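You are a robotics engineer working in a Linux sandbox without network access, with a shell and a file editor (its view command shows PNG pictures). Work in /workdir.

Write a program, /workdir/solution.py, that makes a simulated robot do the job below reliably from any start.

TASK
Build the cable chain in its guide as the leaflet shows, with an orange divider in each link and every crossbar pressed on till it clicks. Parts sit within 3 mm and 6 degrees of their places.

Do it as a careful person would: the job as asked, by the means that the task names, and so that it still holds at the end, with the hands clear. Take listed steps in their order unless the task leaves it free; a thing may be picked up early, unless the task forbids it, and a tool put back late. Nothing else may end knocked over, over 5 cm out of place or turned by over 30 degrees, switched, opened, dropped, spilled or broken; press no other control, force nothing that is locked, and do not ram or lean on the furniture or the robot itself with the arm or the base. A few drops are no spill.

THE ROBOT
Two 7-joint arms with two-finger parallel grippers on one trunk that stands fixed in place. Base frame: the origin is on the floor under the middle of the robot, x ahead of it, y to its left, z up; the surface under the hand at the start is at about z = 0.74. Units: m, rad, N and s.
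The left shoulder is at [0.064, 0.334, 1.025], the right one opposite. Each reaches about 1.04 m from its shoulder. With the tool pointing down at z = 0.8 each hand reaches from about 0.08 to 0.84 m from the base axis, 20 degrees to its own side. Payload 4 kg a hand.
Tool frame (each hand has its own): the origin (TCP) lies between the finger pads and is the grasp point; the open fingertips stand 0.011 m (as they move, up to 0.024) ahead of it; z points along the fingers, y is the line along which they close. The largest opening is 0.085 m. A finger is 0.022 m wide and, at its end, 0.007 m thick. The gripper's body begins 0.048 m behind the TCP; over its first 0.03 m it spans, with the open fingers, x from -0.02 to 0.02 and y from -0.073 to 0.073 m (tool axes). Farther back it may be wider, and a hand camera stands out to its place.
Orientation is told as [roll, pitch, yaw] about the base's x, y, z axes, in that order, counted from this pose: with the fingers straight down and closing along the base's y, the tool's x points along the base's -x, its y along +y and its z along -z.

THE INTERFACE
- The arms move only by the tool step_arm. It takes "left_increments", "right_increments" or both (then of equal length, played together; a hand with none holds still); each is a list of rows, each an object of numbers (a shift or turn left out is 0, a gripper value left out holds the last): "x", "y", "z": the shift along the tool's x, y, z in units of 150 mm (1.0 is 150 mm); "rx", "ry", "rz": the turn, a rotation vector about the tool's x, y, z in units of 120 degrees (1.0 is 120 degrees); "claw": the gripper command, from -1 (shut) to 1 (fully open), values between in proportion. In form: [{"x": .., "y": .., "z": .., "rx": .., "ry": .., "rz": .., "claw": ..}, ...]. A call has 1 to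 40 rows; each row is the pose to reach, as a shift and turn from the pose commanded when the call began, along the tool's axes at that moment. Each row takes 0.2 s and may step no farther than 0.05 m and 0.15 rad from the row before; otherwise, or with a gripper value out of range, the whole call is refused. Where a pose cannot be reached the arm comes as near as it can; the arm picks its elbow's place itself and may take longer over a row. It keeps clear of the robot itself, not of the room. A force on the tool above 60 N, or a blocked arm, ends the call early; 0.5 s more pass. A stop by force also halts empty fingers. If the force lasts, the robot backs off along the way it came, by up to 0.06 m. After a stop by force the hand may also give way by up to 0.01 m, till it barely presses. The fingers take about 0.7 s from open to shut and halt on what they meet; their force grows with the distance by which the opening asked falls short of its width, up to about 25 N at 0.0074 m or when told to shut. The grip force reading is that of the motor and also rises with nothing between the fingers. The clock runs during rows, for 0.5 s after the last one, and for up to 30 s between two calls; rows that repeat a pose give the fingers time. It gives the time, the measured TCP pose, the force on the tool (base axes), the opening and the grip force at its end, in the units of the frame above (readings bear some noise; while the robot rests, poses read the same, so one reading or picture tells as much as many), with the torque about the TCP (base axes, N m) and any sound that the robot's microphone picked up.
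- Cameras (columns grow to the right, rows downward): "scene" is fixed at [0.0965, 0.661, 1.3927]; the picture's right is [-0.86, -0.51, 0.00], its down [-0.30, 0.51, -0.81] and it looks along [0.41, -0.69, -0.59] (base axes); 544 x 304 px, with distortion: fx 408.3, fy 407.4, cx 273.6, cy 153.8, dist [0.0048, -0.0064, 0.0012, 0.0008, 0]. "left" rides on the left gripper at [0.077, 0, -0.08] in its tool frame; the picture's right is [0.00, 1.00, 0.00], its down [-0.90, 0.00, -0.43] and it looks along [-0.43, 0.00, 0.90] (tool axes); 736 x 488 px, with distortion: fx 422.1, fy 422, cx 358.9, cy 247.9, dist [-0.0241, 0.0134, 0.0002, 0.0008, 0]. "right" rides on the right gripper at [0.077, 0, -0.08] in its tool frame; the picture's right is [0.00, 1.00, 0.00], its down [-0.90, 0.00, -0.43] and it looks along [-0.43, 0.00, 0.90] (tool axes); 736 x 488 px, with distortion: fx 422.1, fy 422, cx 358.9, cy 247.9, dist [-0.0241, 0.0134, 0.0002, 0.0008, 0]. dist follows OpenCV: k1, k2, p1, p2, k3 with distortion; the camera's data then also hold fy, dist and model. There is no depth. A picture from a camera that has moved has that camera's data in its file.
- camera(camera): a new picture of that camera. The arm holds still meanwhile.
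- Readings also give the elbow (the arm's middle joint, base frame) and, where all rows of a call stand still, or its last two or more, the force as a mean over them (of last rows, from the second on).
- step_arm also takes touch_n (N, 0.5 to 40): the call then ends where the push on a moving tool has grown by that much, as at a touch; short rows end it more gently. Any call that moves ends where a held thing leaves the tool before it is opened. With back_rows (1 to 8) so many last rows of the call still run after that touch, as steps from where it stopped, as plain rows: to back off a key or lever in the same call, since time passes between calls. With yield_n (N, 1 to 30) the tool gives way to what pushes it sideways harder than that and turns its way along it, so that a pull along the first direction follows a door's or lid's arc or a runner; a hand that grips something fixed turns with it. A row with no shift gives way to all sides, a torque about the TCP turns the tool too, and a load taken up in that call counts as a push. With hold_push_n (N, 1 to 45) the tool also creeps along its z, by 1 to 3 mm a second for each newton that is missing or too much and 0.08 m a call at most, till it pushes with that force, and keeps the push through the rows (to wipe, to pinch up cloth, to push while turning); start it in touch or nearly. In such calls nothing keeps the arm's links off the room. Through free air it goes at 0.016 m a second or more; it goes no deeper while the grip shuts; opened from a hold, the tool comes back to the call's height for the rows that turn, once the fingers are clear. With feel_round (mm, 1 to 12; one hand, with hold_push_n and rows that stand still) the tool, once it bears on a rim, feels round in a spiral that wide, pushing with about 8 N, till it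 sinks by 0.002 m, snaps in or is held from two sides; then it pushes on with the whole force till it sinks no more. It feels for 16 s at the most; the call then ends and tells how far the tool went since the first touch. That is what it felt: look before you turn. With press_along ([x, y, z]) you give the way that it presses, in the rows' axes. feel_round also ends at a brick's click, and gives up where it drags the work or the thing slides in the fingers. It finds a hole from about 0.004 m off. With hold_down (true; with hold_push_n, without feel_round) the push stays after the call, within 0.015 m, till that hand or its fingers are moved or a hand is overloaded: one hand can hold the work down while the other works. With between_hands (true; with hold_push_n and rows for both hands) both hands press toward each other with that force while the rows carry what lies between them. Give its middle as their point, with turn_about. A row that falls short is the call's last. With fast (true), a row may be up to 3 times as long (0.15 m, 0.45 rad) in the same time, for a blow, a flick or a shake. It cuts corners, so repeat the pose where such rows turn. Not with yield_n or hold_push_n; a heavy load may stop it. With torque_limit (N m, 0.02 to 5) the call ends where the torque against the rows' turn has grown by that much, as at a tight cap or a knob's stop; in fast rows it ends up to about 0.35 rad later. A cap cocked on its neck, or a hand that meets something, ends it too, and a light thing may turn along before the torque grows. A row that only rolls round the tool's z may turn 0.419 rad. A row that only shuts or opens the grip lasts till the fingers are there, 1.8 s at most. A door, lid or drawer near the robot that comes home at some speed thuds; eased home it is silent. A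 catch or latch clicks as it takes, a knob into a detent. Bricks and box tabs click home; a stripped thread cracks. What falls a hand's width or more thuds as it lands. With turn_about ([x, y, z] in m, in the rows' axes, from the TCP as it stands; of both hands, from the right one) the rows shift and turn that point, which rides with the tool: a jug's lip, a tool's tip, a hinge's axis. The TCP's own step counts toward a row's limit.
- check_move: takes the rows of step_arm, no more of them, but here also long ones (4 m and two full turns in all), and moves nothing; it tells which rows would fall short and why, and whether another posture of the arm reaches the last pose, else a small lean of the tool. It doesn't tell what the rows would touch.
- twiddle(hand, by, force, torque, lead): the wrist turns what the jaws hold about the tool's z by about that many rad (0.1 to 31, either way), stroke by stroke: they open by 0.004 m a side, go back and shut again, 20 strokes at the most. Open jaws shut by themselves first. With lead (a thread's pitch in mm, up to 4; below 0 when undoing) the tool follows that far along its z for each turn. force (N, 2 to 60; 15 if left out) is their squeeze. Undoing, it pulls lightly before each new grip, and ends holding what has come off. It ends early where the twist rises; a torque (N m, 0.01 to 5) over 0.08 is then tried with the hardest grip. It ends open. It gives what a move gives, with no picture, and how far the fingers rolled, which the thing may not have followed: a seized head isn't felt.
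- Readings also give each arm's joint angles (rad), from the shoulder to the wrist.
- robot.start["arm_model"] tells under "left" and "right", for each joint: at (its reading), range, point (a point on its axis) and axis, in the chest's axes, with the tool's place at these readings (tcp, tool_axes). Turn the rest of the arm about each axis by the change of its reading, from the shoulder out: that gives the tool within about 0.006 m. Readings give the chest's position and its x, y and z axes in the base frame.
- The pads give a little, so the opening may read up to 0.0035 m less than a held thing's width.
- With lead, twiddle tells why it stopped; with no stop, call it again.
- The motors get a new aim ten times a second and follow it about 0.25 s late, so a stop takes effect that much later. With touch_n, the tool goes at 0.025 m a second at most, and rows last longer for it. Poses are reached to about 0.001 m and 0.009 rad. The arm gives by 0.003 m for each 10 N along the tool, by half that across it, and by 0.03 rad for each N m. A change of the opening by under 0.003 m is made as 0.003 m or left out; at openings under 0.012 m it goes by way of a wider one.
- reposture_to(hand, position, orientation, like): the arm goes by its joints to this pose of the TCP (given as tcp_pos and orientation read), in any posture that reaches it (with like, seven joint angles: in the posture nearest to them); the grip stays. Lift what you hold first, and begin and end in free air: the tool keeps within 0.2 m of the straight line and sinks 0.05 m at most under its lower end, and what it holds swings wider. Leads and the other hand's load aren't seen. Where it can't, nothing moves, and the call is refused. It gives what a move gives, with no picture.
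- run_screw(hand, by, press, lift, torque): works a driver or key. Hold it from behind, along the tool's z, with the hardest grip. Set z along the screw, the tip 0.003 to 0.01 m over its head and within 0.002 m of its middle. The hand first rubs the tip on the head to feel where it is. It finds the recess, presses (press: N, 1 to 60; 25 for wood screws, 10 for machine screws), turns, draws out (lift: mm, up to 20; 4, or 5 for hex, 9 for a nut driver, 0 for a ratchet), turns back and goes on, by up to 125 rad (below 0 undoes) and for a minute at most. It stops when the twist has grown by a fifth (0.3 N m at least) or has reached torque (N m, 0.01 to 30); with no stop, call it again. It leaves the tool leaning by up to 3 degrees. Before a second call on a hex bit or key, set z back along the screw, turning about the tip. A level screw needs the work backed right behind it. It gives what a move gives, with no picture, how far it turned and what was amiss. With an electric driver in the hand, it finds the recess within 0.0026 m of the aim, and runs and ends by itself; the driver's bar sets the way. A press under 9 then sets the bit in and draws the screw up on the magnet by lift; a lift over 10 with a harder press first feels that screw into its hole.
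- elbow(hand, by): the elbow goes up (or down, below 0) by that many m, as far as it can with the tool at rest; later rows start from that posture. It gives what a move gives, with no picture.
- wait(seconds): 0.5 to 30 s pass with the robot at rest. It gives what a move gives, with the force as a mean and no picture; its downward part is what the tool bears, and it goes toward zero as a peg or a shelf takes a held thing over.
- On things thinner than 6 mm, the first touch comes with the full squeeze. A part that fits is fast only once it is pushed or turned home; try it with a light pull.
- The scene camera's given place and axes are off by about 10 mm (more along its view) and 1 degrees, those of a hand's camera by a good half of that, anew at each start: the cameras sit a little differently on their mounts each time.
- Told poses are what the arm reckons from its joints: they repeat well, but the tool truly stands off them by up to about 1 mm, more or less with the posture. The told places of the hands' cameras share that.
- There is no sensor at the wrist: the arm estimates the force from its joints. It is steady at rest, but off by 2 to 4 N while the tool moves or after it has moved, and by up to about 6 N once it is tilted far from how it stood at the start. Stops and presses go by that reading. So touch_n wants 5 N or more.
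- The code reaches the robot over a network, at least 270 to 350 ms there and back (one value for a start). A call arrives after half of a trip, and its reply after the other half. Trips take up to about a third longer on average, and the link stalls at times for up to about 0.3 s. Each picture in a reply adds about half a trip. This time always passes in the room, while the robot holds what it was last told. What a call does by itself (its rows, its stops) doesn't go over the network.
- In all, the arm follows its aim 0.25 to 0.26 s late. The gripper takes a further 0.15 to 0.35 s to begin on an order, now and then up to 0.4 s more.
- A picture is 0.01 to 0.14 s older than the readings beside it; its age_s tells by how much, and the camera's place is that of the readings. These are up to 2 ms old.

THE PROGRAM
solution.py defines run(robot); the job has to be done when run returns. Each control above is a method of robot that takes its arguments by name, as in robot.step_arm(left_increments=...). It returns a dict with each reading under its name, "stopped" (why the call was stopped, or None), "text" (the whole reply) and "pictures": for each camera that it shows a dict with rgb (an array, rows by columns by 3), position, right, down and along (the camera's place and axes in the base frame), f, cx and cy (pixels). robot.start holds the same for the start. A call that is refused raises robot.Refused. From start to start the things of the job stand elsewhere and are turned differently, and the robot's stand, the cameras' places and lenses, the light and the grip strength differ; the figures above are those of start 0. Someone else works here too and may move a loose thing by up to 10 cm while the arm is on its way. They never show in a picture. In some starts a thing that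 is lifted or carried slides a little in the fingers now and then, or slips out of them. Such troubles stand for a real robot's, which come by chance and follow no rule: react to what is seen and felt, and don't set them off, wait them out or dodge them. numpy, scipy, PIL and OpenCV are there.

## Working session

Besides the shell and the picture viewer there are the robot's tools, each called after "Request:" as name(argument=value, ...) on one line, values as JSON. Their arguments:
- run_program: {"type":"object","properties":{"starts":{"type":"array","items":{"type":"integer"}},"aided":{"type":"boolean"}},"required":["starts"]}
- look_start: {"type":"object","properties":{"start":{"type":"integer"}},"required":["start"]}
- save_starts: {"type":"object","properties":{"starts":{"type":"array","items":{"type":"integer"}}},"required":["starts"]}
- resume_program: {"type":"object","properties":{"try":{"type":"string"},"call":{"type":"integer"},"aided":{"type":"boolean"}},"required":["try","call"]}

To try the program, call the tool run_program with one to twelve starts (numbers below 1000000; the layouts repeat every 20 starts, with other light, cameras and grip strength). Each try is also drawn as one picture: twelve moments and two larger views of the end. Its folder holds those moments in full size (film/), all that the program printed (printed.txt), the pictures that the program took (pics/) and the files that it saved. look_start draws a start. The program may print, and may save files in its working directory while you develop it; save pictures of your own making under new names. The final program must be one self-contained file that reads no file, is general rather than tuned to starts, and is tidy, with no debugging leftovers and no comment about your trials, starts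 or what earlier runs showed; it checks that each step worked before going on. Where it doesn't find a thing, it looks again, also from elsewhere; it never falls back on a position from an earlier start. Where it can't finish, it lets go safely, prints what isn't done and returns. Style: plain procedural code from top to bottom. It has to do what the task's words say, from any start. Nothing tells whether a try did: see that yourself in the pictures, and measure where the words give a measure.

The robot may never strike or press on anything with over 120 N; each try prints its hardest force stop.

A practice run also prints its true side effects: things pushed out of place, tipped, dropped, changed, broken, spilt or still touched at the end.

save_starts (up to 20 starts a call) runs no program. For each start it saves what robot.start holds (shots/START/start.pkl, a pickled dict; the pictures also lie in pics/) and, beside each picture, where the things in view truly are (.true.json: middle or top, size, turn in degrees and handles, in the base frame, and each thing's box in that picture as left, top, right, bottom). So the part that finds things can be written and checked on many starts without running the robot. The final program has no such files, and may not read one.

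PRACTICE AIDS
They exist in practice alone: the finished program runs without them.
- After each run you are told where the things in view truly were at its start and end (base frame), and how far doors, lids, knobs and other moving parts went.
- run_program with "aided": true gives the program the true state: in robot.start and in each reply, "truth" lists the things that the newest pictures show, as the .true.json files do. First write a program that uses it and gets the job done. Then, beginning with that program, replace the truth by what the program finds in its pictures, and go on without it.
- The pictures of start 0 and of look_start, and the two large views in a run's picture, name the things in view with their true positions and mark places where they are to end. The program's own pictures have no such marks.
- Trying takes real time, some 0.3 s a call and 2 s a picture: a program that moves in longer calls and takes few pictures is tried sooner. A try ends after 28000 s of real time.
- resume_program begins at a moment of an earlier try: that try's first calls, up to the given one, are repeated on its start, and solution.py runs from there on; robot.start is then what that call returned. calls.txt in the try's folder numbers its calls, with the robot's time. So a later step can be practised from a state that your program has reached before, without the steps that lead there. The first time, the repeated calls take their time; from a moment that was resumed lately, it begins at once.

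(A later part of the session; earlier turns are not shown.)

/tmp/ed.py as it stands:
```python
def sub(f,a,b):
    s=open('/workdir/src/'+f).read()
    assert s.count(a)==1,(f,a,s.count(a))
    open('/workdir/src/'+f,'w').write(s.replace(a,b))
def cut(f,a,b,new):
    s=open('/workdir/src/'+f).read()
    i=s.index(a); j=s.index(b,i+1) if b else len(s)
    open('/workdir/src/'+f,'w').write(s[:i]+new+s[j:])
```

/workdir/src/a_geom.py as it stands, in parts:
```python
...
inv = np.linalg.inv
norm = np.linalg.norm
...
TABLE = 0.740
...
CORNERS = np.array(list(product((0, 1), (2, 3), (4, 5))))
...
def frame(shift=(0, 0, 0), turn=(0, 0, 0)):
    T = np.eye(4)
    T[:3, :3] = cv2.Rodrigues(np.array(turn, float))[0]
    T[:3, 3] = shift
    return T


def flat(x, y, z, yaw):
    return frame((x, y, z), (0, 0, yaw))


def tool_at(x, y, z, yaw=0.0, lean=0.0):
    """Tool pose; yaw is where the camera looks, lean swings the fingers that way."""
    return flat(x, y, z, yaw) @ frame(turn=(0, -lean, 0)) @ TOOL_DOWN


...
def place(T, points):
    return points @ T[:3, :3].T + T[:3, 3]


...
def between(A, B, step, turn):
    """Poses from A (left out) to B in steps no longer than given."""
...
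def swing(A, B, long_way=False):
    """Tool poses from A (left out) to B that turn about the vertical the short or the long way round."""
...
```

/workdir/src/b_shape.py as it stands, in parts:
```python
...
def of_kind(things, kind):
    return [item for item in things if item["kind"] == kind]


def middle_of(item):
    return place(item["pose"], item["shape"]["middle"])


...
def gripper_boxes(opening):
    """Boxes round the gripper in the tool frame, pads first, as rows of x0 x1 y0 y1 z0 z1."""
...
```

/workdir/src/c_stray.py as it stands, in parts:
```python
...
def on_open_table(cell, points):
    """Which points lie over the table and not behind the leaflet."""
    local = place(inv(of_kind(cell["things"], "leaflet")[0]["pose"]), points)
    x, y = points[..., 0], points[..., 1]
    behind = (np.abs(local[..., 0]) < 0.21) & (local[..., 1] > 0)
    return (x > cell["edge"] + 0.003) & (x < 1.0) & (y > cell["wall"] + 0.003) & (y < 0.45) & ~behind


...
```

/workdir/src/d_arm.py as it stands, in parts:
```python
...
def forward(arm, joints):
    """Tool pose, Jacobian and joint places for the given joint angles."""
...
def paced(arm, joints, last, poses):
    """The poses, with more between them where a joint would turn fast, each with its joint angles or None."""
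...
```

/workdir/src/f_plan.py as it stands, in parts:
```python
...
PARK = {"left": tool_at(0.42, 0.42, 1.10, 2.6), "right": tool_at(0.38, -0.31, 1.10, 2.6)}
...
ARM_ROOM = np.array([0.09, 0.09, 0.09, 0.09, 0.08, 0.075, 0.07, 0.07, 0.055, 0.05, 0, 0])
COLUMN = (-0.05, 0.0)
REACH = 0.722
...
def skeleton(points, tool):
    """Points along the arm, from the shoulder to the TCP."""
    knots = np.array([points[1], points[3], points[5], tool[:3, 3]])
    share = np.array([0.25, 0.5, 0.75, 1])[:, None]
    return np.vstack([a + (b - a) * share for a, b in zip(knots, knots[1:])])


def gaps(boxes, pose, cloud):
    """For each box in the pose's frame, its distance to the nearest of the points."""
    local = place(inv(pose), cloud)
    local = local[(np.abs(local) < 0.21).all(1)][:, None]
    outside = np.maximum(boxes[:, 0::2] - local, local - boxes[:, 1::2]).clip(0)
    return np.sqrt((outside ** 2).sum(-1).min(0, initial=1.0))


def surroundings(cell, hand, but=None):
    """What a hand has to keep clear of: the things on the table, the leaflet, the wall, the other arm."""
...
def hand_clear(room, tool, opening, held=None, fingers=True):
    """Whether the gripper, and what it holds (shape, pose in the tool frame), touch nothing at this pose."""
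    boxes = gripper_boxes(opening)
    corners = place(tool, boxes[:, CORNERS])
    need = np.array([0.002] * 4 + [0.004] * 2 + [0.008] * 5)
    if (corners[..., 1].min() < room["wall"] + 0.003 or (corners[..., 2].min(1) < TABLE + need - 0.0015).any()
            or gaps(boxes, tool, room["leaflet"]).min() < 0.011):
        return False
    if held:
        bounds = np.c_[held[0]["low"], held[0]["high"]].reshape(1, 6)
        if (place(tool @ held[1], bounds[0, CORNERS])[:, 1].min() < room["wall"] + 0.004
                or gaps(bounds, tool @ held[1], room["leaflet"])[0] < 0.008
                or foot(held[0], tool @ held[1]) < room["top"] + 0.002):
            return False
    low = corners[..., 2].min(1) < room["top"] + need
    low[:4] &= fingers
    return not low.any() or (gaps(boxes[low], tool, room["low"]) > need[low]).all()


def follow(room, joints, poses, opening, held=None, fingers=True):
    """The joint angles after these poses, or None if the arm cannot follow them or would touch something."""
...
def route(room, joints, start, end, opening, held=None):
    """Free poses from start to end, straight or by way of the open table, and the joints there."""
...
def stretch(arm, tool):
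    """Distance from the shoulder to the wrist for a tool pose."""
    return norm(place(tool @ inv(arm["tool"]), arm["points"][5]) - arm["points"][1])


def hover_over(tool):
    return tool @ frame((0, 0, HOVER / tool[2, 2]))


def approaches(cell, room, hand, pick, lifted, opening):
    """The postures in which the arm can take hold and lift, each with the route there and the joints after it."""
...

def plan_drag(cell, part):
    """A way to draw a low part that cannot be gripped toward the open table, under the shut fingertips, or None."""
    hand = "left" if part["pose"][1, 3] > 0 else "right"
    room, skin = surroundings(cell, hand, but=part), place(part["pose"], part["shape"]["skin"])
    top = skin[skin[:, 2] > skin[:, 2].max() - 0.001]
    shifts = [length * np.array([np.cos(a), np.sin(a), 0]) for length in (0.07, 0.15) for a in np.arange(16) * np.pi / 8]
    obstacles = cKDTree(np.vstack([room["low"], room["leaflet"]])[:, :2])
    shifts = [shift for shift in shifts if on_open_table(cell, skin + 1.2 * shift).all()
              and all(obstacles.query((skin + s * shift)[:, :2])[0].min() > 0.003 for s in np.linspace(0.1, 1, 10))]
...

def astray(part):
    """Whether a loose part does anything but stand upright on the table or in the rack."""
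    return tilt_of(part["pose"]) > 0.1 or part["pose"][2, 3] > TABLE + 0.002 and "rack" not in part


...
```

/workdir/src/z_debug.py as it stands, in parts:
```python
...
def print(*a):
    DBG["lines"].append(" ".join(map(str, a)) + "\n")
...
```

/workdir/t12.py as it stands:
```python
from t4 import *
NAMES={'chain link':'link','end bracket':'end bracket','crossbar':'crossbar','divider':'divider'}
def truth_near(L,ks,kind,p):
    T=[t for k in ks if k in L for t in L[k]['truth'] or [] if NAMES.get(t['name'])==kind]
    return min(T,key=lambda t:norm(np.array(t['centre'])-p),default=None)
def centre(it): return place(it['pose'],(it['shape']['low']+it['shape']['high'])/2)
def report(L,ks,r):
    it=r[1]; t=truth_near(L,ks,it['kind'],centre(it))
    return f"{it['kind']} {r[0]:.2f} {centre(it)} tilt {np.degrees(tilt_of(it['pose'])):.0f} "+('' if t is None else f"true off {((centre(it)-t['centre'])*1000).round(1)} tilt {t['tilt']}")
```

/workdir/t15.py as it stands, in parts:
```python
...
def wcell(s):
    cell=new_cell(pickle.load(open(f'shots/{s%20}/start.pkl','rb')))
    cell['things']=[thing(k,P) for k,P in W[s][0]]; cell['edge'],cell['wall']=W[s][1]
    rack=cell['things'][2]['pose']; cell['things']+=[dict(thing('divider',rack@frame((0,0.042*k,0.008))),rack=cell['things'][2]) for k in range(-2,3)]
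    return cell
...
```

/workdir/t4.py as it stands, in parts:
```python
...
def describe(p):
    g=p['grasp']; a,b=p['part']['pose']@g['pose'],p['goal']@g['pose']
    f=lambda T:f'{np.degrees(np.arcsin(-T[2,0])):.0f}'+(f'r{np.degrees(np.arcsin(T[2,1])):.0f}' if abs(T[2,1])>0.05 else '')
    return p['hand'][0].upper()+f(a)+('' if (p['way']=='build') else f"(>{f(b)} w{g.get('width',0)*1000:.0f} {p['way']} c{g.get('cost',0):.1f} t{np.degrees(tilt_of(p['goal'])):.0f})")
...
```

```bash
cd /workdir; cat > t17.py <<'E'
from t15 import *
cell=wcell(1)
part=max(of_kind(cell['things'],'crossbar'),key=lambda t:t['pose'][0,3])
skin = place(part["pose"], part["shape"]["skin"]); top = skin[skin[:, 2] > skin[:, 2].max() - 0.001]
room=surroundings(cell,'right',but=part)
obstacles = cKDTree(np.vstack([room["low"], room["leaflet"]])[:, :2])
for l in (0.07,0.15):
  for a in np.arange(6,11)*np.pi/8:
    shift=l*np.array([np.cos(a),np.sin(a),0]); print(shift,on_open_table(cell, skin + 1.2 * shift).all(),min(obstacles.query((skin + s * shift)[:, :2])[0].min() for s in np.linspace(0.1, 1, 10)))
tips = gripper_boxes(0)[:2, CORNERS].reshape(-1, 3)
for lean, toward, yaw, spin in product((0.6,0.7, 0.78,0.9), (0.015,0.02), (-0.5,0,0.5), (1,)):
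        tool = tool_at(0, 0, 0, yaw * np.pi / 12, lean) @ flat(0, 0, 0, spin * np.pi / 2)
        ends, along = place(tool, tips), top @ tool[:3, 2]
        contact = top[along < along.max() - 2 * toward * np.sin(lean) + 1e-4].mean(0)
        tool = frame(contact - ends[ends[:, 2] < ends[:, 2].min() + 0.001].mean(0)) @ tool
        b=gripper_boxes(0); gl=min(gaps(b,tool@frame((0,0,-d)),room['leaflet']).min() for d in (0,0.03,0.06)); gw=place(tool,b[:,CORNERS])[...,1].min()-room['wall']
        print(lean,toward,yaw,spin,contact,round(gl,3),round(gw,3),[hand_clear(room,T,0) for T in between(hover_over(tool),tool,0.03,1)],len(approaches(cell, room, 'right', tool, tool, 0)))
E
python t17.py
```

```text
[1, 17, 20, 22, 23, 25, 27, 30, 34, 35, 36, 39]
[-0.049  0.049  0.   ] False 0.00044299473079754845
[-0.065  0.027  0.   ] True 0.022309269251429224
[-0.07  0.    0.  ] True 0.040351084111940105
[-0.065 -0.027  0.   ] True 0.04531430895874699
[-0.049 -0.049  0.   ] False 0.04743311701346576
[-0.106  0.106  0.   ] False 9.561474773462842e-05
[-0.139  0.057  0.   ] True 0.00035547304910023546
[-0.15  0.    0.  ] True 0.04041734873844456
[-0.139 -0.057  0.   ] False 0.04811263004673832
[-0.106 -0.106  0.   ] False 0.053671276626591775
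0.6 0.015 -0.5 1 [ 0.886 -0.508  0.754] 0.0 0.026 [True, np.True_, False] 0
0.6 0.015 0 1 [ 0.886 -0.508  0.754] 0.0 0.021 [True, np.True_, False] 0
0.6 0.015 0.5 1 [ 0.885 -0.508  0.754] 0.007 0.009 [True, np.True_, False] 0
0.6 0.02 -0.5 1 [ 0.881 -0.506  0.754] 0.0 0.028 [True, np.True_, False] 0
0.6 0.02 0 1 [ 0.88  -0.506  0.754] 0.003 0.023 [True, np.True_, False] 0
0.6 0.02 0.5 1 [ 0.879 -0.506  0.754] 0.011 0.012 [True, np.True_, np.True_] 0
0.7 0.015 -0.5 1 [ 0.886 -0.508  0.754] 0.0 0.027 [True, np.True_, False] 0
0.7 0.015 0 1 [ 0.886 -0.508  0.754] 0.005 0.021 [True, np.True_, False] 0
0.7 0.015 0.5 1 [ 0.885 -0.508  0.754] 0.013 0.008 [True, np.True_, np.True_] 0
0.7 0.02 -0.5 1 [ 0.881 -0.506  0.754] 0.002 0.03 [True, np.True_, False] 0
0.7 0.02 0 1 [ 0.88  -0.506  0.754] 0.009 0.023 [True, np.True_, False] 0
0.7 0.02 0.5 1 [ 0.879 -0.506  0.754] 0.018 0.011 [True, np.True_, np.True_] 0
0.78 0.015 -0.5 1 [ 0.886 -0.508  0.754] 0.001 0.028 [True, True, np.True_, False] 0
0.78 0.015 0 1 [ 0.886 -0.508  0.754] 0.01 0.021 [True, True, np.True_, False] 0
0.78 0.015 0.5 1 [ 0.885 -0.508  0.754] 0.017 0.007 [False, False, np.True_, np.True_] 0
0.78 0.02 -0.5 1 [ 0.881 -0.506  0.754] 0.006 0.031 [True, True, np.True_, False] 0
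0.78 0.02 0 1 [ 0.88  -0.506  0.754] 0.014 0.023 [True, True, np.True_, np.True_] 0
0.78 0.02 0.5 1 [ 0.879 -0.506  0.754] 0.022 0.009 [True, True, np.True_, np.True_] 0
0.9 0.015 -0.5 1 [ 0.886 -0.508  0.754] 0.007 0.029 [True, np.True_, np.True_, False] 0
0.9 0.015 0 1 [ 0.886 -0.508  0.754] 0.014 0.021 [True, np.True_, np.True_, np.True_] 1
0.9 0.015 0.5 1 [ 0.885 -0.508  0.754] 0.023 0.006 [False, False, False, np.True_] 0
0.9 0.02 -0.5 1 [ 0.881 -0.506  0.754] 0.011 0.032 [True, np.True_, np.True_, False] 0
0.9 0.02 0 1 [ 0.88  -0.506  0.754] 0.019 0.023 [True, np.True_, np.True_, np.True_] 1
0.9 0.02 0.5 1 [ 0.879 -0.506  0.754] 0.028 0.008 [False, False, np.True_, np.True_] 0
```

```bash
cd /workdir; cat > why.py <<'E'
import lib, collections
from lib import *
WHY=collections.Counter()
def follow_why(room, joints, poses, opening, held=None, fingers=True):
    arm = room["arm"]
    for tool, joints in paced(arm, joints, forward(arm, joints)[0], poses):
        r=None
        if joints is None: r='ik'
        elif joints[3] < 0.3: r='q4'
        elif joints[5] < 0.35: r='q6 small'
        elif (joints < arm["range"][:, 0] + 0.1).any() or (joints > arm["range"][:, 1] - 0.1).any(): r='limit%d'%(1+np.argmax(np.abs(joints)-arm['range'][:,1]))
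        else:
            bones = skeleton(forward(arm, joints)[2], tool)
            if (bones[:, 1] - ARM_ROOM < room["wall"]).any(): r='wall%d'%np.argmin(bones[:, 1] - ARM_ROOM)
            elif (room["tree"].query(bones)[0] < ARM_ROOM).any(): r='leaflet'
            elif norm(bones[:, None] - room["other"], axis=-1).min() < 0.17: r='other'
            elif norm(bones[:, :2] - COLUMN, axis=1).min() < 0.17: r='column'
            elif not hand_clear(room, tool, opening, held, fingers): r='hand'
        if r: WHY[r]+=1; return None
    WHY['ok']+=1
    return joints
lib.follow=follow_why
E
cat > t17.py <<'E'
from t15 import *
from why import WHY
cell=wcell(1)
part=max(of_kind(cell['things'],'crossbar'),key=lambda t:t['pose'][0,3])
skin = place(part["pose"], part["shape"]["skin"]); top = skin[skin[:, 2] > skin[:, 2].max() - 0.001]
room=surroundings(cell,'right',but=part)
tips = gripper_boxes(0)[:2, CORNERS].reshape(-1, 3)
for lean, toward, yaw, spin in ((0.7,0.02,0.5,1),(0.78,0.02,0,1),(0.78,0.02,0.5,1),(0.9,0.02,0,1)):
        tool = tool_at(0, 0, 0, yaw * np.pi / 12, lean) @ flat(0, 0, 0, spin * np.pi / 2)
        ends, along = place(tool, tips), top @ tool[:3, 2]
        contact = top[along < along.max() - 2 * toward * np.sin(lean) + 1e-4].mean(0)
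        tool = frame(contact - ends[ends[:, 2] < ends[:, 2].min() + 0.001].mean(0)) @ tool
        WHY.clear(); A=approaches(cell, room, 'right', tool, tool, 0); print(lean,yaw,len(A),WHY,[a[2] for a in A])
E
python t17.py
```

```text
[1, 17, 20, 22, 23, 25, 27, 30, 34, 35, 36, 39]
0.7 0.5 0 Counter({'q6 small': 26, 'limit7': 18, 'limit6': 9, 'wall7': 2, 'wall3': 1}) []
0.78 0 0 Counter({'q6 small': 28, 'limit7': 18, 'limit6': 9, 'wall7': 1}) []
0.78 0.5 0 Counter() []
0.9 0 1 Counter({'q6 small': 23, 'limit6': 9, 'limit7': 6, 'limit5': 3, 'limit4': 3, 'ok': 2, 'wall7': 1}) [array([ 0.036,  1.231,  0.693,  1.3  , -2.139,  0.664, -2.891])]
```

```bash
cd /workdir; sed -i 's/joints\[5\] < 0.35/joints[5] < 0.3/' src/f_plan.py why.py; cat > t17.py <<'E'
from t15 import *
from why import WHY
cell=wcell(1)
part=max(of_kind(cell['things'],'crossbar'),key=lambda t:t['pose'][0,3])
skin = place(part["pose"], part["shape"]["skin"]); top = skin[skin[:, 2] > skin[:, 2].max() - 0.001]
room=surroundings(cell,'right',but=part)
tips = gripper_boxes(0)[:2, CORNERS].reshape(-1, 3)
for lean, toward, yaw, spin in product((0.4,0.6,0.75,0.9,1.0), (0.01,0.03), np.arange(-8,9)*0.1, range(16)):
        tool = tool_at(0, 0, 0, yaw, lean) @ flat(0, 0, 0, spin * np.pi / 8)
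        ends, along = place(tool, tips), top @ (np.cos(yaw),np.sin(yaw),0)
        contact = top[along < along.min() + toward].mean(0)
        tool = frame(contact - ends[ends[:, 2] < ends[:, 2].min() + 0.001].mean(0)) @ tool
        if stretch(room['arm'],tool)>REACH or not hand_clear(room,tool,0): continue
        WHY.clear(); A=approaches(cell, room, 'right', tool, tool, 0)
        if WHY: print(lean,toward,round(yaw,1),spin,contact,len(A),dict(WHY) if not A else [a[2].round(2) for a in A])
E
time python t17.py
```

```text
[1, 17, 20, 22, 23, 25, 27, 30, 34, 35, 36, 39]
0.4 0.01 0.1 3 [ 0.876 -0.506  0.754] 0 {'wall7': 15, 'limit7': 30, 'wall3': 10, 'limit6': 1}
0.6 0.01 0.0 3 [ 0.876 -0.505  0.754] 2 [array([-0.31,  1.18, -0.07,  0.91, -0.22,  0.49,  2.43]), array([-0.2 ,  1.17,  0.23,  0.91, -0.67,  0.55,  2.67])]
0.6 0.01 0.1 4 [ 0.876 -0.506  0.754] 0 {'wall3': 5, 'wall7': 4, 'q6 small': 21, 'limit7': 18, 'limit6': 8}
0.75 0.01 -0.2 3 [ 0.877 -0.505  0.754] 0 {'q6 small': 25, 'wall7': 2, 'limit7': 24, 'limit6': 2, 'wall3': 3}
0.75 0.01 -0.1 3 [ 0.877 -0.505  0.754] 0 {'q6 small': 31, 'wall7': 2, 'limit6': 2, 'limit7': 18, 'wall3': 3}
0.75 0.01 0.0 3 [ 0.876 -0.505  0.754] 0 {'q6 small': 33, 'wall7': 2, 'limit6': 2, 'limit7': 18, 'wall3': 1}
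0.75 0.01 0.0 4 [ 0.876 -0.505  0.754] 0 {'q6 small': 28, 'limit6': 9, 'limit7': 18, 'wall7': 1}
0.75 0.01 0.1 4 [ 0.876 -0.506  0.754] 0 {'q6 small': 27, 'limit6': 9, 'limit7': 18, 'wall3': 1, 'wall7': 1}
0.75 0.01 0.1 5 [ 0.876 -0.506  0.754] 0 {'q6 small': 27, 'limit6': 10, 'limit7': 18, 'wall3': 1}
0.75 0.03 0.0 3 [ 0.887 -0.509  0.754] 0 {'q6 small': 33, 'wall7': 2, 'limit6': 2, 'limit7': 18, 'wall3': 1}
0.75 0.03 0.1 4 [ 0.887 -0.51   0.754] 0 {'q6 small': 27, 'limit6': 9, 'limit7': 18, 'wall3': 1, 'wall7': 1}
0.9 0.01 -0.2 3 [ 0.877 -0.505  0.754] 0 {'q6 small': 22, 'wall7': 2, 'limit5': 3, 'limit4': 3, 'limit6': 8, 'limit7': 6, 'wall3': 1, 'ok': 1}
0.9 0.01 -0.1 3 [ 0.877 -0.505  0.754] 1 [array([ 0.26,  1.46,  1.23,  1.34, -2.32,  0.89, -2.91])]
0.9 0.01 -0.1 4 [ 0.877 -0.505  0.754] 0 {'q6 small': 31, 'limit6': 9, 'limit5': 3, 'limit4': 6, 'limit7': 6, 'wall7': 1}
0.9 0.01 0.0 3 [ 0.876 -0.505  0.754] 2 [array([-0.02,  1.2 ,  0.6 ,  1.3 , -2.1 ,  0.62, -2.45]), array([ 0.19,  1.43,  1.18,  1.31, -2.3 ,  0.96, -2.8 ])]
0.9 0.01 0.0 4 [ 0.876 -0.505  0.754] 1 [array([ 0.04,  1.23,  0.7 ,  1.32, -2.15,  0.67, -2.88])]
0.9 0.01 0.0 5 [ 0.876 -0.505  0.754] 0 {'q6 small': 22, 'limit6': 16, 'limit7': 12, 'limit5': 3, 'limit4': 3}
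0.9 0.01 0.1 4 [ 0.876 -0.506  0.754] 0 {'q6 small': 22, 'limit6': 10, 'wall7': 3, 'limit4': 3, 'limit7': 6, 'limit5': 12}
0.9 0.01 0.1 5 [ 0.876 -0.506  0.754] 0 {'q6 small': 22, 'limit6': 16, 'limit7': 12, 'limit5': 6}
0.9 0.01 0.1 6 [ 0.876 -0.506  0.754] 0 {'q6 small': 22, 'limit6': 16, 'limit7': 12, 'limit5': 6}
0.9 0.03 -0.1 3 [ 0.886 -0.509  0.754] 1 [array([ 0.24,  1.46,  1.23,  1.29, -2.3 ,  0.87, -2.94])]
0.9 0.03 0.0 3 [ 0.887 -0.509  0.754] 0 {'q6 small': 22, 'wall7': 8, 'limit5': 3, 'limit4': 12, 'limit6': 8, 'wall3': 3}
0.9 0.03 0.0 4 [ 0.887 -0.509  0.754] 1 [array([ 0.02,  1.24,  0.69,  1.27, -2.11,  0.65, -2.92])]
0.9 0.03 0.1 5 [ 0.887 -0.51   0.754] 0 {'q6 small': 22, 'limit6': 16, 'limit7': 12, 'limit5': 6}
1.0 0.01 0.1 6 [ 0.876 -0.506  0.754] 0 {'q6 small': 22, 'limit6': 16, 'limit7': 12, 'limit4': 6}
real	0m46.062s
user	0m45.935s
sys	0m0.107s
```

```bash
cd /workdir; python - <<'E'
import sys; sys.path.insert(0,'/tmp')
from ed import *
cut('f_plan.py','def plan_drag(','def astray(','''def fingertip_poses(part, shoulder):
    """Tool poses, upright ones first, that set the shut fingertips on a part's top, over its base."""
    skin = place(part["pose"], part["shape"]["skin"])
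    top, base = skin[skin[:, 2] > skin[:, 2].max() - 0.001], skin[skin[:, 2] < skin[:, 2].min() + 0.001]
    if len(top) > 0.15 * len(skin):
        middle, tips = top.mean(0), gripper_boxes(0)[:2, CORNERS].reshape(-1, 3)
        nearest = base[norm(base - shoulder, axis=1).argsort()[:6]].mean(0)
        outward = np.arctan2(*(middle - shoulder)[1::-1])
        for lean, share, yaw, spin in product((0.2, 0.4, 0.6, 0.75, 0.9), (0, 0.85), range(-12, 13), range(16)):
            tool = tool_at(0, 0, 0, outward + 0.1 * yaw, lean) @ flat(0, 0, 0, spin * np.pi / 8)
            ends, contact = place(tool, tips), middle + share * (nearest - middle) * (1, 1, 0)
            yield frame(contact - ends[ends[:, 2] < ends[:, 2].min() + 0.001].mean(0)) @ tool


def plan_drag(cell, part):
    """A way to draw a flat part that cannot be gripped toward the open table, or None."""
    hand = "left" if part["pose"][1, 3] > 0 else "right"
    room, skin = surroundings(cell, hand, but=part), place(part["pose"], part["shape"]["skin"])
    shifts = [length * np.array([np.cos(a), np.sin(a), 0]) for length in (0.07, 0.15) for a in np.arange(16) * np.pi / 8]
    shifts = [shift for shift in shifts if on_open_table(cell, skin + 1.2 * shift).all()
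              and all(room["plan"].query((skin + s * shift)[:, :2])[0].min() > 0.003 for s in np.linspace(0.1, 1, 10))]
    shifts.sort(key=lambda shift: norm((middle_of(part) + shift)[:2] - (0.5, 0)))
    for tool in fingertip_poses(part, room["arm"]["points"][1]) if shifts else []:
        hover = hover_over(tool)
        near = max(stretch(room["arm"], tool), stretch(room["arm"], hover)) < REACH
        ways = approaches(cell, room, hand, tool, tool, 0) if near else []
        for (posture, approach, joints), shift in product(ways, shifts[:6]):
            end, leave = frame(shift) @ tool, frame(shift) @ hover
            joints = follow(room, joints, swing(tool, end) + swing(end, leave), 0)
            if joints is not None and route(room, joints, leave, PARK[hand], 0)[0]:
                return {"hand": hand, "part": part, "way": "drag", "goal": frame(shift) @ part["pose"],
                        "grasp": {"pose": inv(part["pose"]) @ tool, "opening": 0}, "posture": posture,
                        "approach": approach, "lifted": hover, "above": leave, "carry": swing(hover, leave)}
    return None


''')
sub('f_plan.py','''    if (corners[..., 1].min() < room["wall"] + 0.003 or (corners[..., 2].min(1) < TABLE + need - 0.0015).any()
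            or gaps(boxes, tool, room["leaflet"]).min() < 0.011):''','''    slack = np.interp(tool[2, 3] - TABLE, (0.05, 0.12), (0.007, 0.015))
    if (corners[..., 1].min() < room["wall"] + slack - 0.003 or gaps(boxes, tool, room["leaflet"]).min() < slack
            or (corners[..., 2].min(1) < TABLE + need - 0.0015).any()):''')
E
cat > t17.py <<'E'
from t15 import *
for k in range(4):
  cell=wcell(1); r=np.random.default_rng(k)
  part=max(of_kind(cell['things'],'crossbar'),key=lambda t:t['pose'][0,3])
  if k:
    part['pose']=frame((*r.normal(0,0.001,2),0))@part['pose']; lf=of_kind(cell['things'],'leaflet')[0]; lf['pose']=frame((*r.normal(0,0.002,2),0))@lf['pose']; cell['wall']+=r.choice([-0.0025,0,0.0025])
  t=time.time(); p=plan_drag(cell,part); print(time.time()-t)
  if p: T=part['pose']@p['grasp']['pose']; print(describe(p),p['goal'][:3,3],T[:3,2],T[:3,0],place(p['grasp']['pose'],np.array([0,0,0.0235])))
E
python t17.py
```

```text
[1, 17, 20, 22, 23, 25, 27, 30, 34, 35, 36, 39]
17.324666023254395
R34r34(>34r34 w0 drag c0.0 t0) [ 0.829 -0.517  0.74 ] [ 0.783 -0.011 -0.622] [-0.43   0.713 -0.554] [-0.004  0.008  0.024]
1.5070953369140625
R12r31(>12r31 w0 drag c0.0 t0) [ 0.83  -0.516  0.74 ] [ 0.565 -0.007 -0.825] [-0.304  0.928 -0.216] [-0.007  0.005  0.02 ]
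12.956243515014648
R0r52(>0r52 w0 drag c0.0 t0) [ 0.749 -0.518  0.74 ] [ 0.783 -0.011 -0.622] [ 0.014  1.    -0.   ] [-0.003  0.013  0.019]
10.513685464859009
R34r34(>34r34 w0 drag c0.0 t0) [ 0.751 -0.52   0.74 ] [ 0.778 -0.091 -0.622] [-0.355  0.753 -0.554] [-0.005  0.008  0.024]
```

```bash
cd /workdir && cat mk.sh && wc -l src/*.py && cat src/z_debug.py
```

```text
#!/bin/bash
cd /workdir
if [ "$1" = final ]; then cat src/[a-y]*.py > solution.py; else cat src/[a-z]*.py > solution.py; fi
python -c "import ast;ast.parse(open('solution.py').read())" && wc -l solution.py
  111 src/a_geom.py
  165 src/b_shape.py
  370 src/c_see.py
  146 src/c_stray.py
   71 src/d_arm.py
   76 src/e_move.py
  359 src/f_plan.py
  448 src/g_work.py
  106 src/z_debug.py
 1852 total


# ================= development logging
import pickle, time, traceback
np.set_printoptions(precision=2, suppress=True, linewidth=200)
DBG = {"n": 0, "log": [], "truth": None}
_names = {'chain link': 'link', 'end bracket': 'end bracket', 'crossbar': 'crossbar', 'divider': 'divider', 'divider rest': 'rack'}
DBG["lines"] = []
def print(*a):
    DBG["lines"].append(" ".join(map(str, a)) + "\n")
def six(A, B):
    D = inv(A) @ B
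    return np.r_[D[:3, 3] * 1000, np.degrees(turn_of(D))]
def _now(cell): return cell["reply"]["time_s"]
def take_picture(cell, hand):
    r = cell["robot"].camera(camera=hand)
    DBG["n"] += 1; DBG["truth"] = r.get("truth")
    p = r["pictures"][hand]
    DBG["last"] = dict(pic=p, hand=hand, opening=reading(cell, hand, "opening"), mount=cell["mounts"].get(hand), truth=r.get("truth"), n=DBG["n"], t=_now(cell),
        things=[(t["kind"], t["pose"].copy(), t["built"]) for t in cell["things"]], notes=[], bounds=(cell["edge"], cell["wall"]), clutter=cell["clutter"].astype(np.float32))
    DBG["log"].append(DBG["last"])
    return p
def _wrap(name, after):
    f = globals()[name]
    def g(*a, **k):
        r = f(*a, **k); after(r, *a, **k); return r
    globals()[name] = g
def _plan(r, cell, *a):
    if r:
        g = r["grasp"]["pose"]
        print(f'== t{_now(cell):.0f} {r["part"]["kind"]} at {r["part"]["pose"][:2, 3]} {r["hand"]} lean {np.degrees(np.arcsin(-r["part"]["pose"][2, :3] @ g[:3, 0])):.0f} {r["way"]}' + ("" if r["way"] == "build" else f' w{r["grasp"].get("width",0)*1000:.0f} tilt {np.degrees(tilt_of(r["part"]["pose"])):.0f}>{np.degrees(tilt_of(r["goal"])):.0f} lean>{np.degrees(np.arcsin(-r["goal"][2, :3] @ g[:3, 0])):.0f} to {r["goal"][:2, 3]}'))
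_wrap("plan_step", _plan)
_spot = spot
def spot(cell, view, item, *a):
    P = item["pose"].copy(); r = _spot(cell, view, item, *a)
    print(f'  #{DBG["n"]} spot', r, six(P, item["pose"])[[0, 1, 5]], round(support([view], item, cell["things"]), 2))
    DBG["last"]["notes"].append(("spot", item["kind"], item["pose"].copy()))
    return r
_spot0 = spot
def _hand(r, cell, step, view):
    print(f'  #{DBG["n"]} held', six(view["tool"] @ inv(step["grasp"]["pose"]), r["pose"]), round(support([view], r), 2), reading(cell, step["hand"], "opening"))
    DBG["last"]["notes"].append(("held", r["kind"], r["pose"].copy(), step["grasp"]["pose"]))
_wrap("in_hand", _hand)
def _seat(r, cell, view, kind, number, others):
    print('   seat', six(slot_pose(cell["things"][0]["pose"], kind, number), r))
    DBG["last"]["notes"].append(("seat", kind, r.copy(), number))
_wrap("seat_seen", _seat)
def _feel(r, cell, hand, goal, force, *a):
    print(f'   feel {force} short {r*1000:.1f} off', (measured(cell, hand) - goal)[:2, 3] * 1000, 'F', reading(cell, hand, "contact_force"), "stop" if cell["reply"]["stopped"] else "", cell["reply"].get("heard") or "")
_wrap("feel_to", _feel)
_wrap("take_stock", lambda r, cell, views: print("stock ends at", DBG["n"], "missing", missing(cell), "wall", round(cell["wall"], 3)))
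def _truth(kind, p):
    T = [t for d in DBG["log"][-11:] for t in d["truth"] or [] if _names.get(t["name"]) == kind][::-1]
    t = min(T, key=lambda t: norm(np.array(t["centre"]) - p), default=None)
    return "" if t is None else f'true off {(p - t["centre"]) * 1000} tilt {t["tilt"]}'
def _any(r, views, kind, spot, known):
    it = r[1]; p = place(it["pose"], (it["shape"]["low"] + it["shape"]["high"]) / 2)
    if r[0] > 0.15: print(f'  #{DBG["n"]} anyhow {kind} {len(views)}v {r[0]:.2f} {p.round(3).tolist()} tilt {np.degrees(tilt_of(it["pose"])):.0f}', _truth(kind, p))
    if len(views) < 6: DBG["last"]["notes"].append(("hunt", kind, it["pose"].copy(), len(views)))
_wrap("pose_anyhow", _any)
DBG["moves"] = []
def _cmd(r, cell, name, **a):
    DBG["moves"].append(dict(name=name, args=a, stopped=r, t=_now(cell), text=cell["reply"]["text"] if r else "", **{h: (joints_of(cell, h), measured(cell, h), reading(cell, h, "elbow")) for h in HANDS}))
_wrap("command", _cmd)
_locate = locate
def locate(views, item, *a, **k):
    P = item["pose"].copy(); r = _locate(views, item, *a, **k); DBG["loc"] = (r, six(P, item["pose"]), item); return r
_check = check_seated
def check_seated(cell, hand, kind, seat):
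    try: _check(cell, hand, kind, seat)
    finally:
        print(f'  #{DBG["n"]} seated {DBG["loc"][0]:.2f}', DBG["loc"][1]); DBG["last"]["notes"].append(("seated", kind, DBG["loc"][2]["pose"].copy()))
_wrap("grip", lambda r, cell, hand, o: print("   grip", reading(cell, hand, "opening")) if o == 0 and DBG["step"]["way"] != "build" else 0)
DROP = {"divider": 0.4}
DBG["rng"] = np.random.default_rng(int(time.time()))
_travel = travel
def travel(cell, hand, poses, opening=None):
    step = DBG.get("step")
    if step and poses is step["carry"] and step["way"] == "build" and not DBG.get("dropped") and DBG["rng"].random() < DROP.get(step["part"]["kind"], 0):
        k = int(DBG["rng"].integers(0, len(poses) - 4)) if len(poses) > 5 else 0
        DBG["dropped"] = True
        if k > 8: _travel(cell, hand, poses[:k - 8])
        part = poses[max(0, k - 8):k + 2]
        begin, rows = cell["aim"][hand], []
        for i, T in enumerate(part):
            local = inv(begin) @ T
            rows.append(dict(zip(("x", "y", "z", "rx", "ry", "rz"), np.r_[local[:3, 3] / 0.15, turn_of(local) / np.radians(120)].tolist())))
            if i >= len(part) - 4: rows[-1]["claw"] = 2 * (step["grasp"]["width"] + 0.02) / WIDEST - 1
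        cell["reply"] = cell["robot"].step_arm(**{f"{hand}_increments": rows}); cell["aim"][hand] = part[-1]
        raise Trouble(f"TEST DROP at row {k}/{len(poses)} {part[-1][:2, 3]}")
    return _travel(cell, hand, poses, opening)
_wrap("plan_step", lambda r, *a: DBG.update(step=r))
_wrap("install", lambda r, *a: DBG.update(dropped=False))
_run = run
def run(robot):
    try:
        _run(robot)
    except Exception:
        print(traceback.format_exc()[-400:])
    import builtins
    open("full.txt", "w").write("".join(DBG["lines"]))
    builtins.print("".join(l for l in DBG["lines"] if not l.startswith((" ", "==", "stock")))[-700:])
    for d in DBG["log"]:
        d["pic"] = dict(d["pic"], rgb=np.asarray(d["pic"]["rgb"], np.uint8))
    pickle.dump(DBG["log"], open("log.pkl", "wb"))
    pickle.dump(DBG["moves"], open("moves.pkl", "wb"))
```

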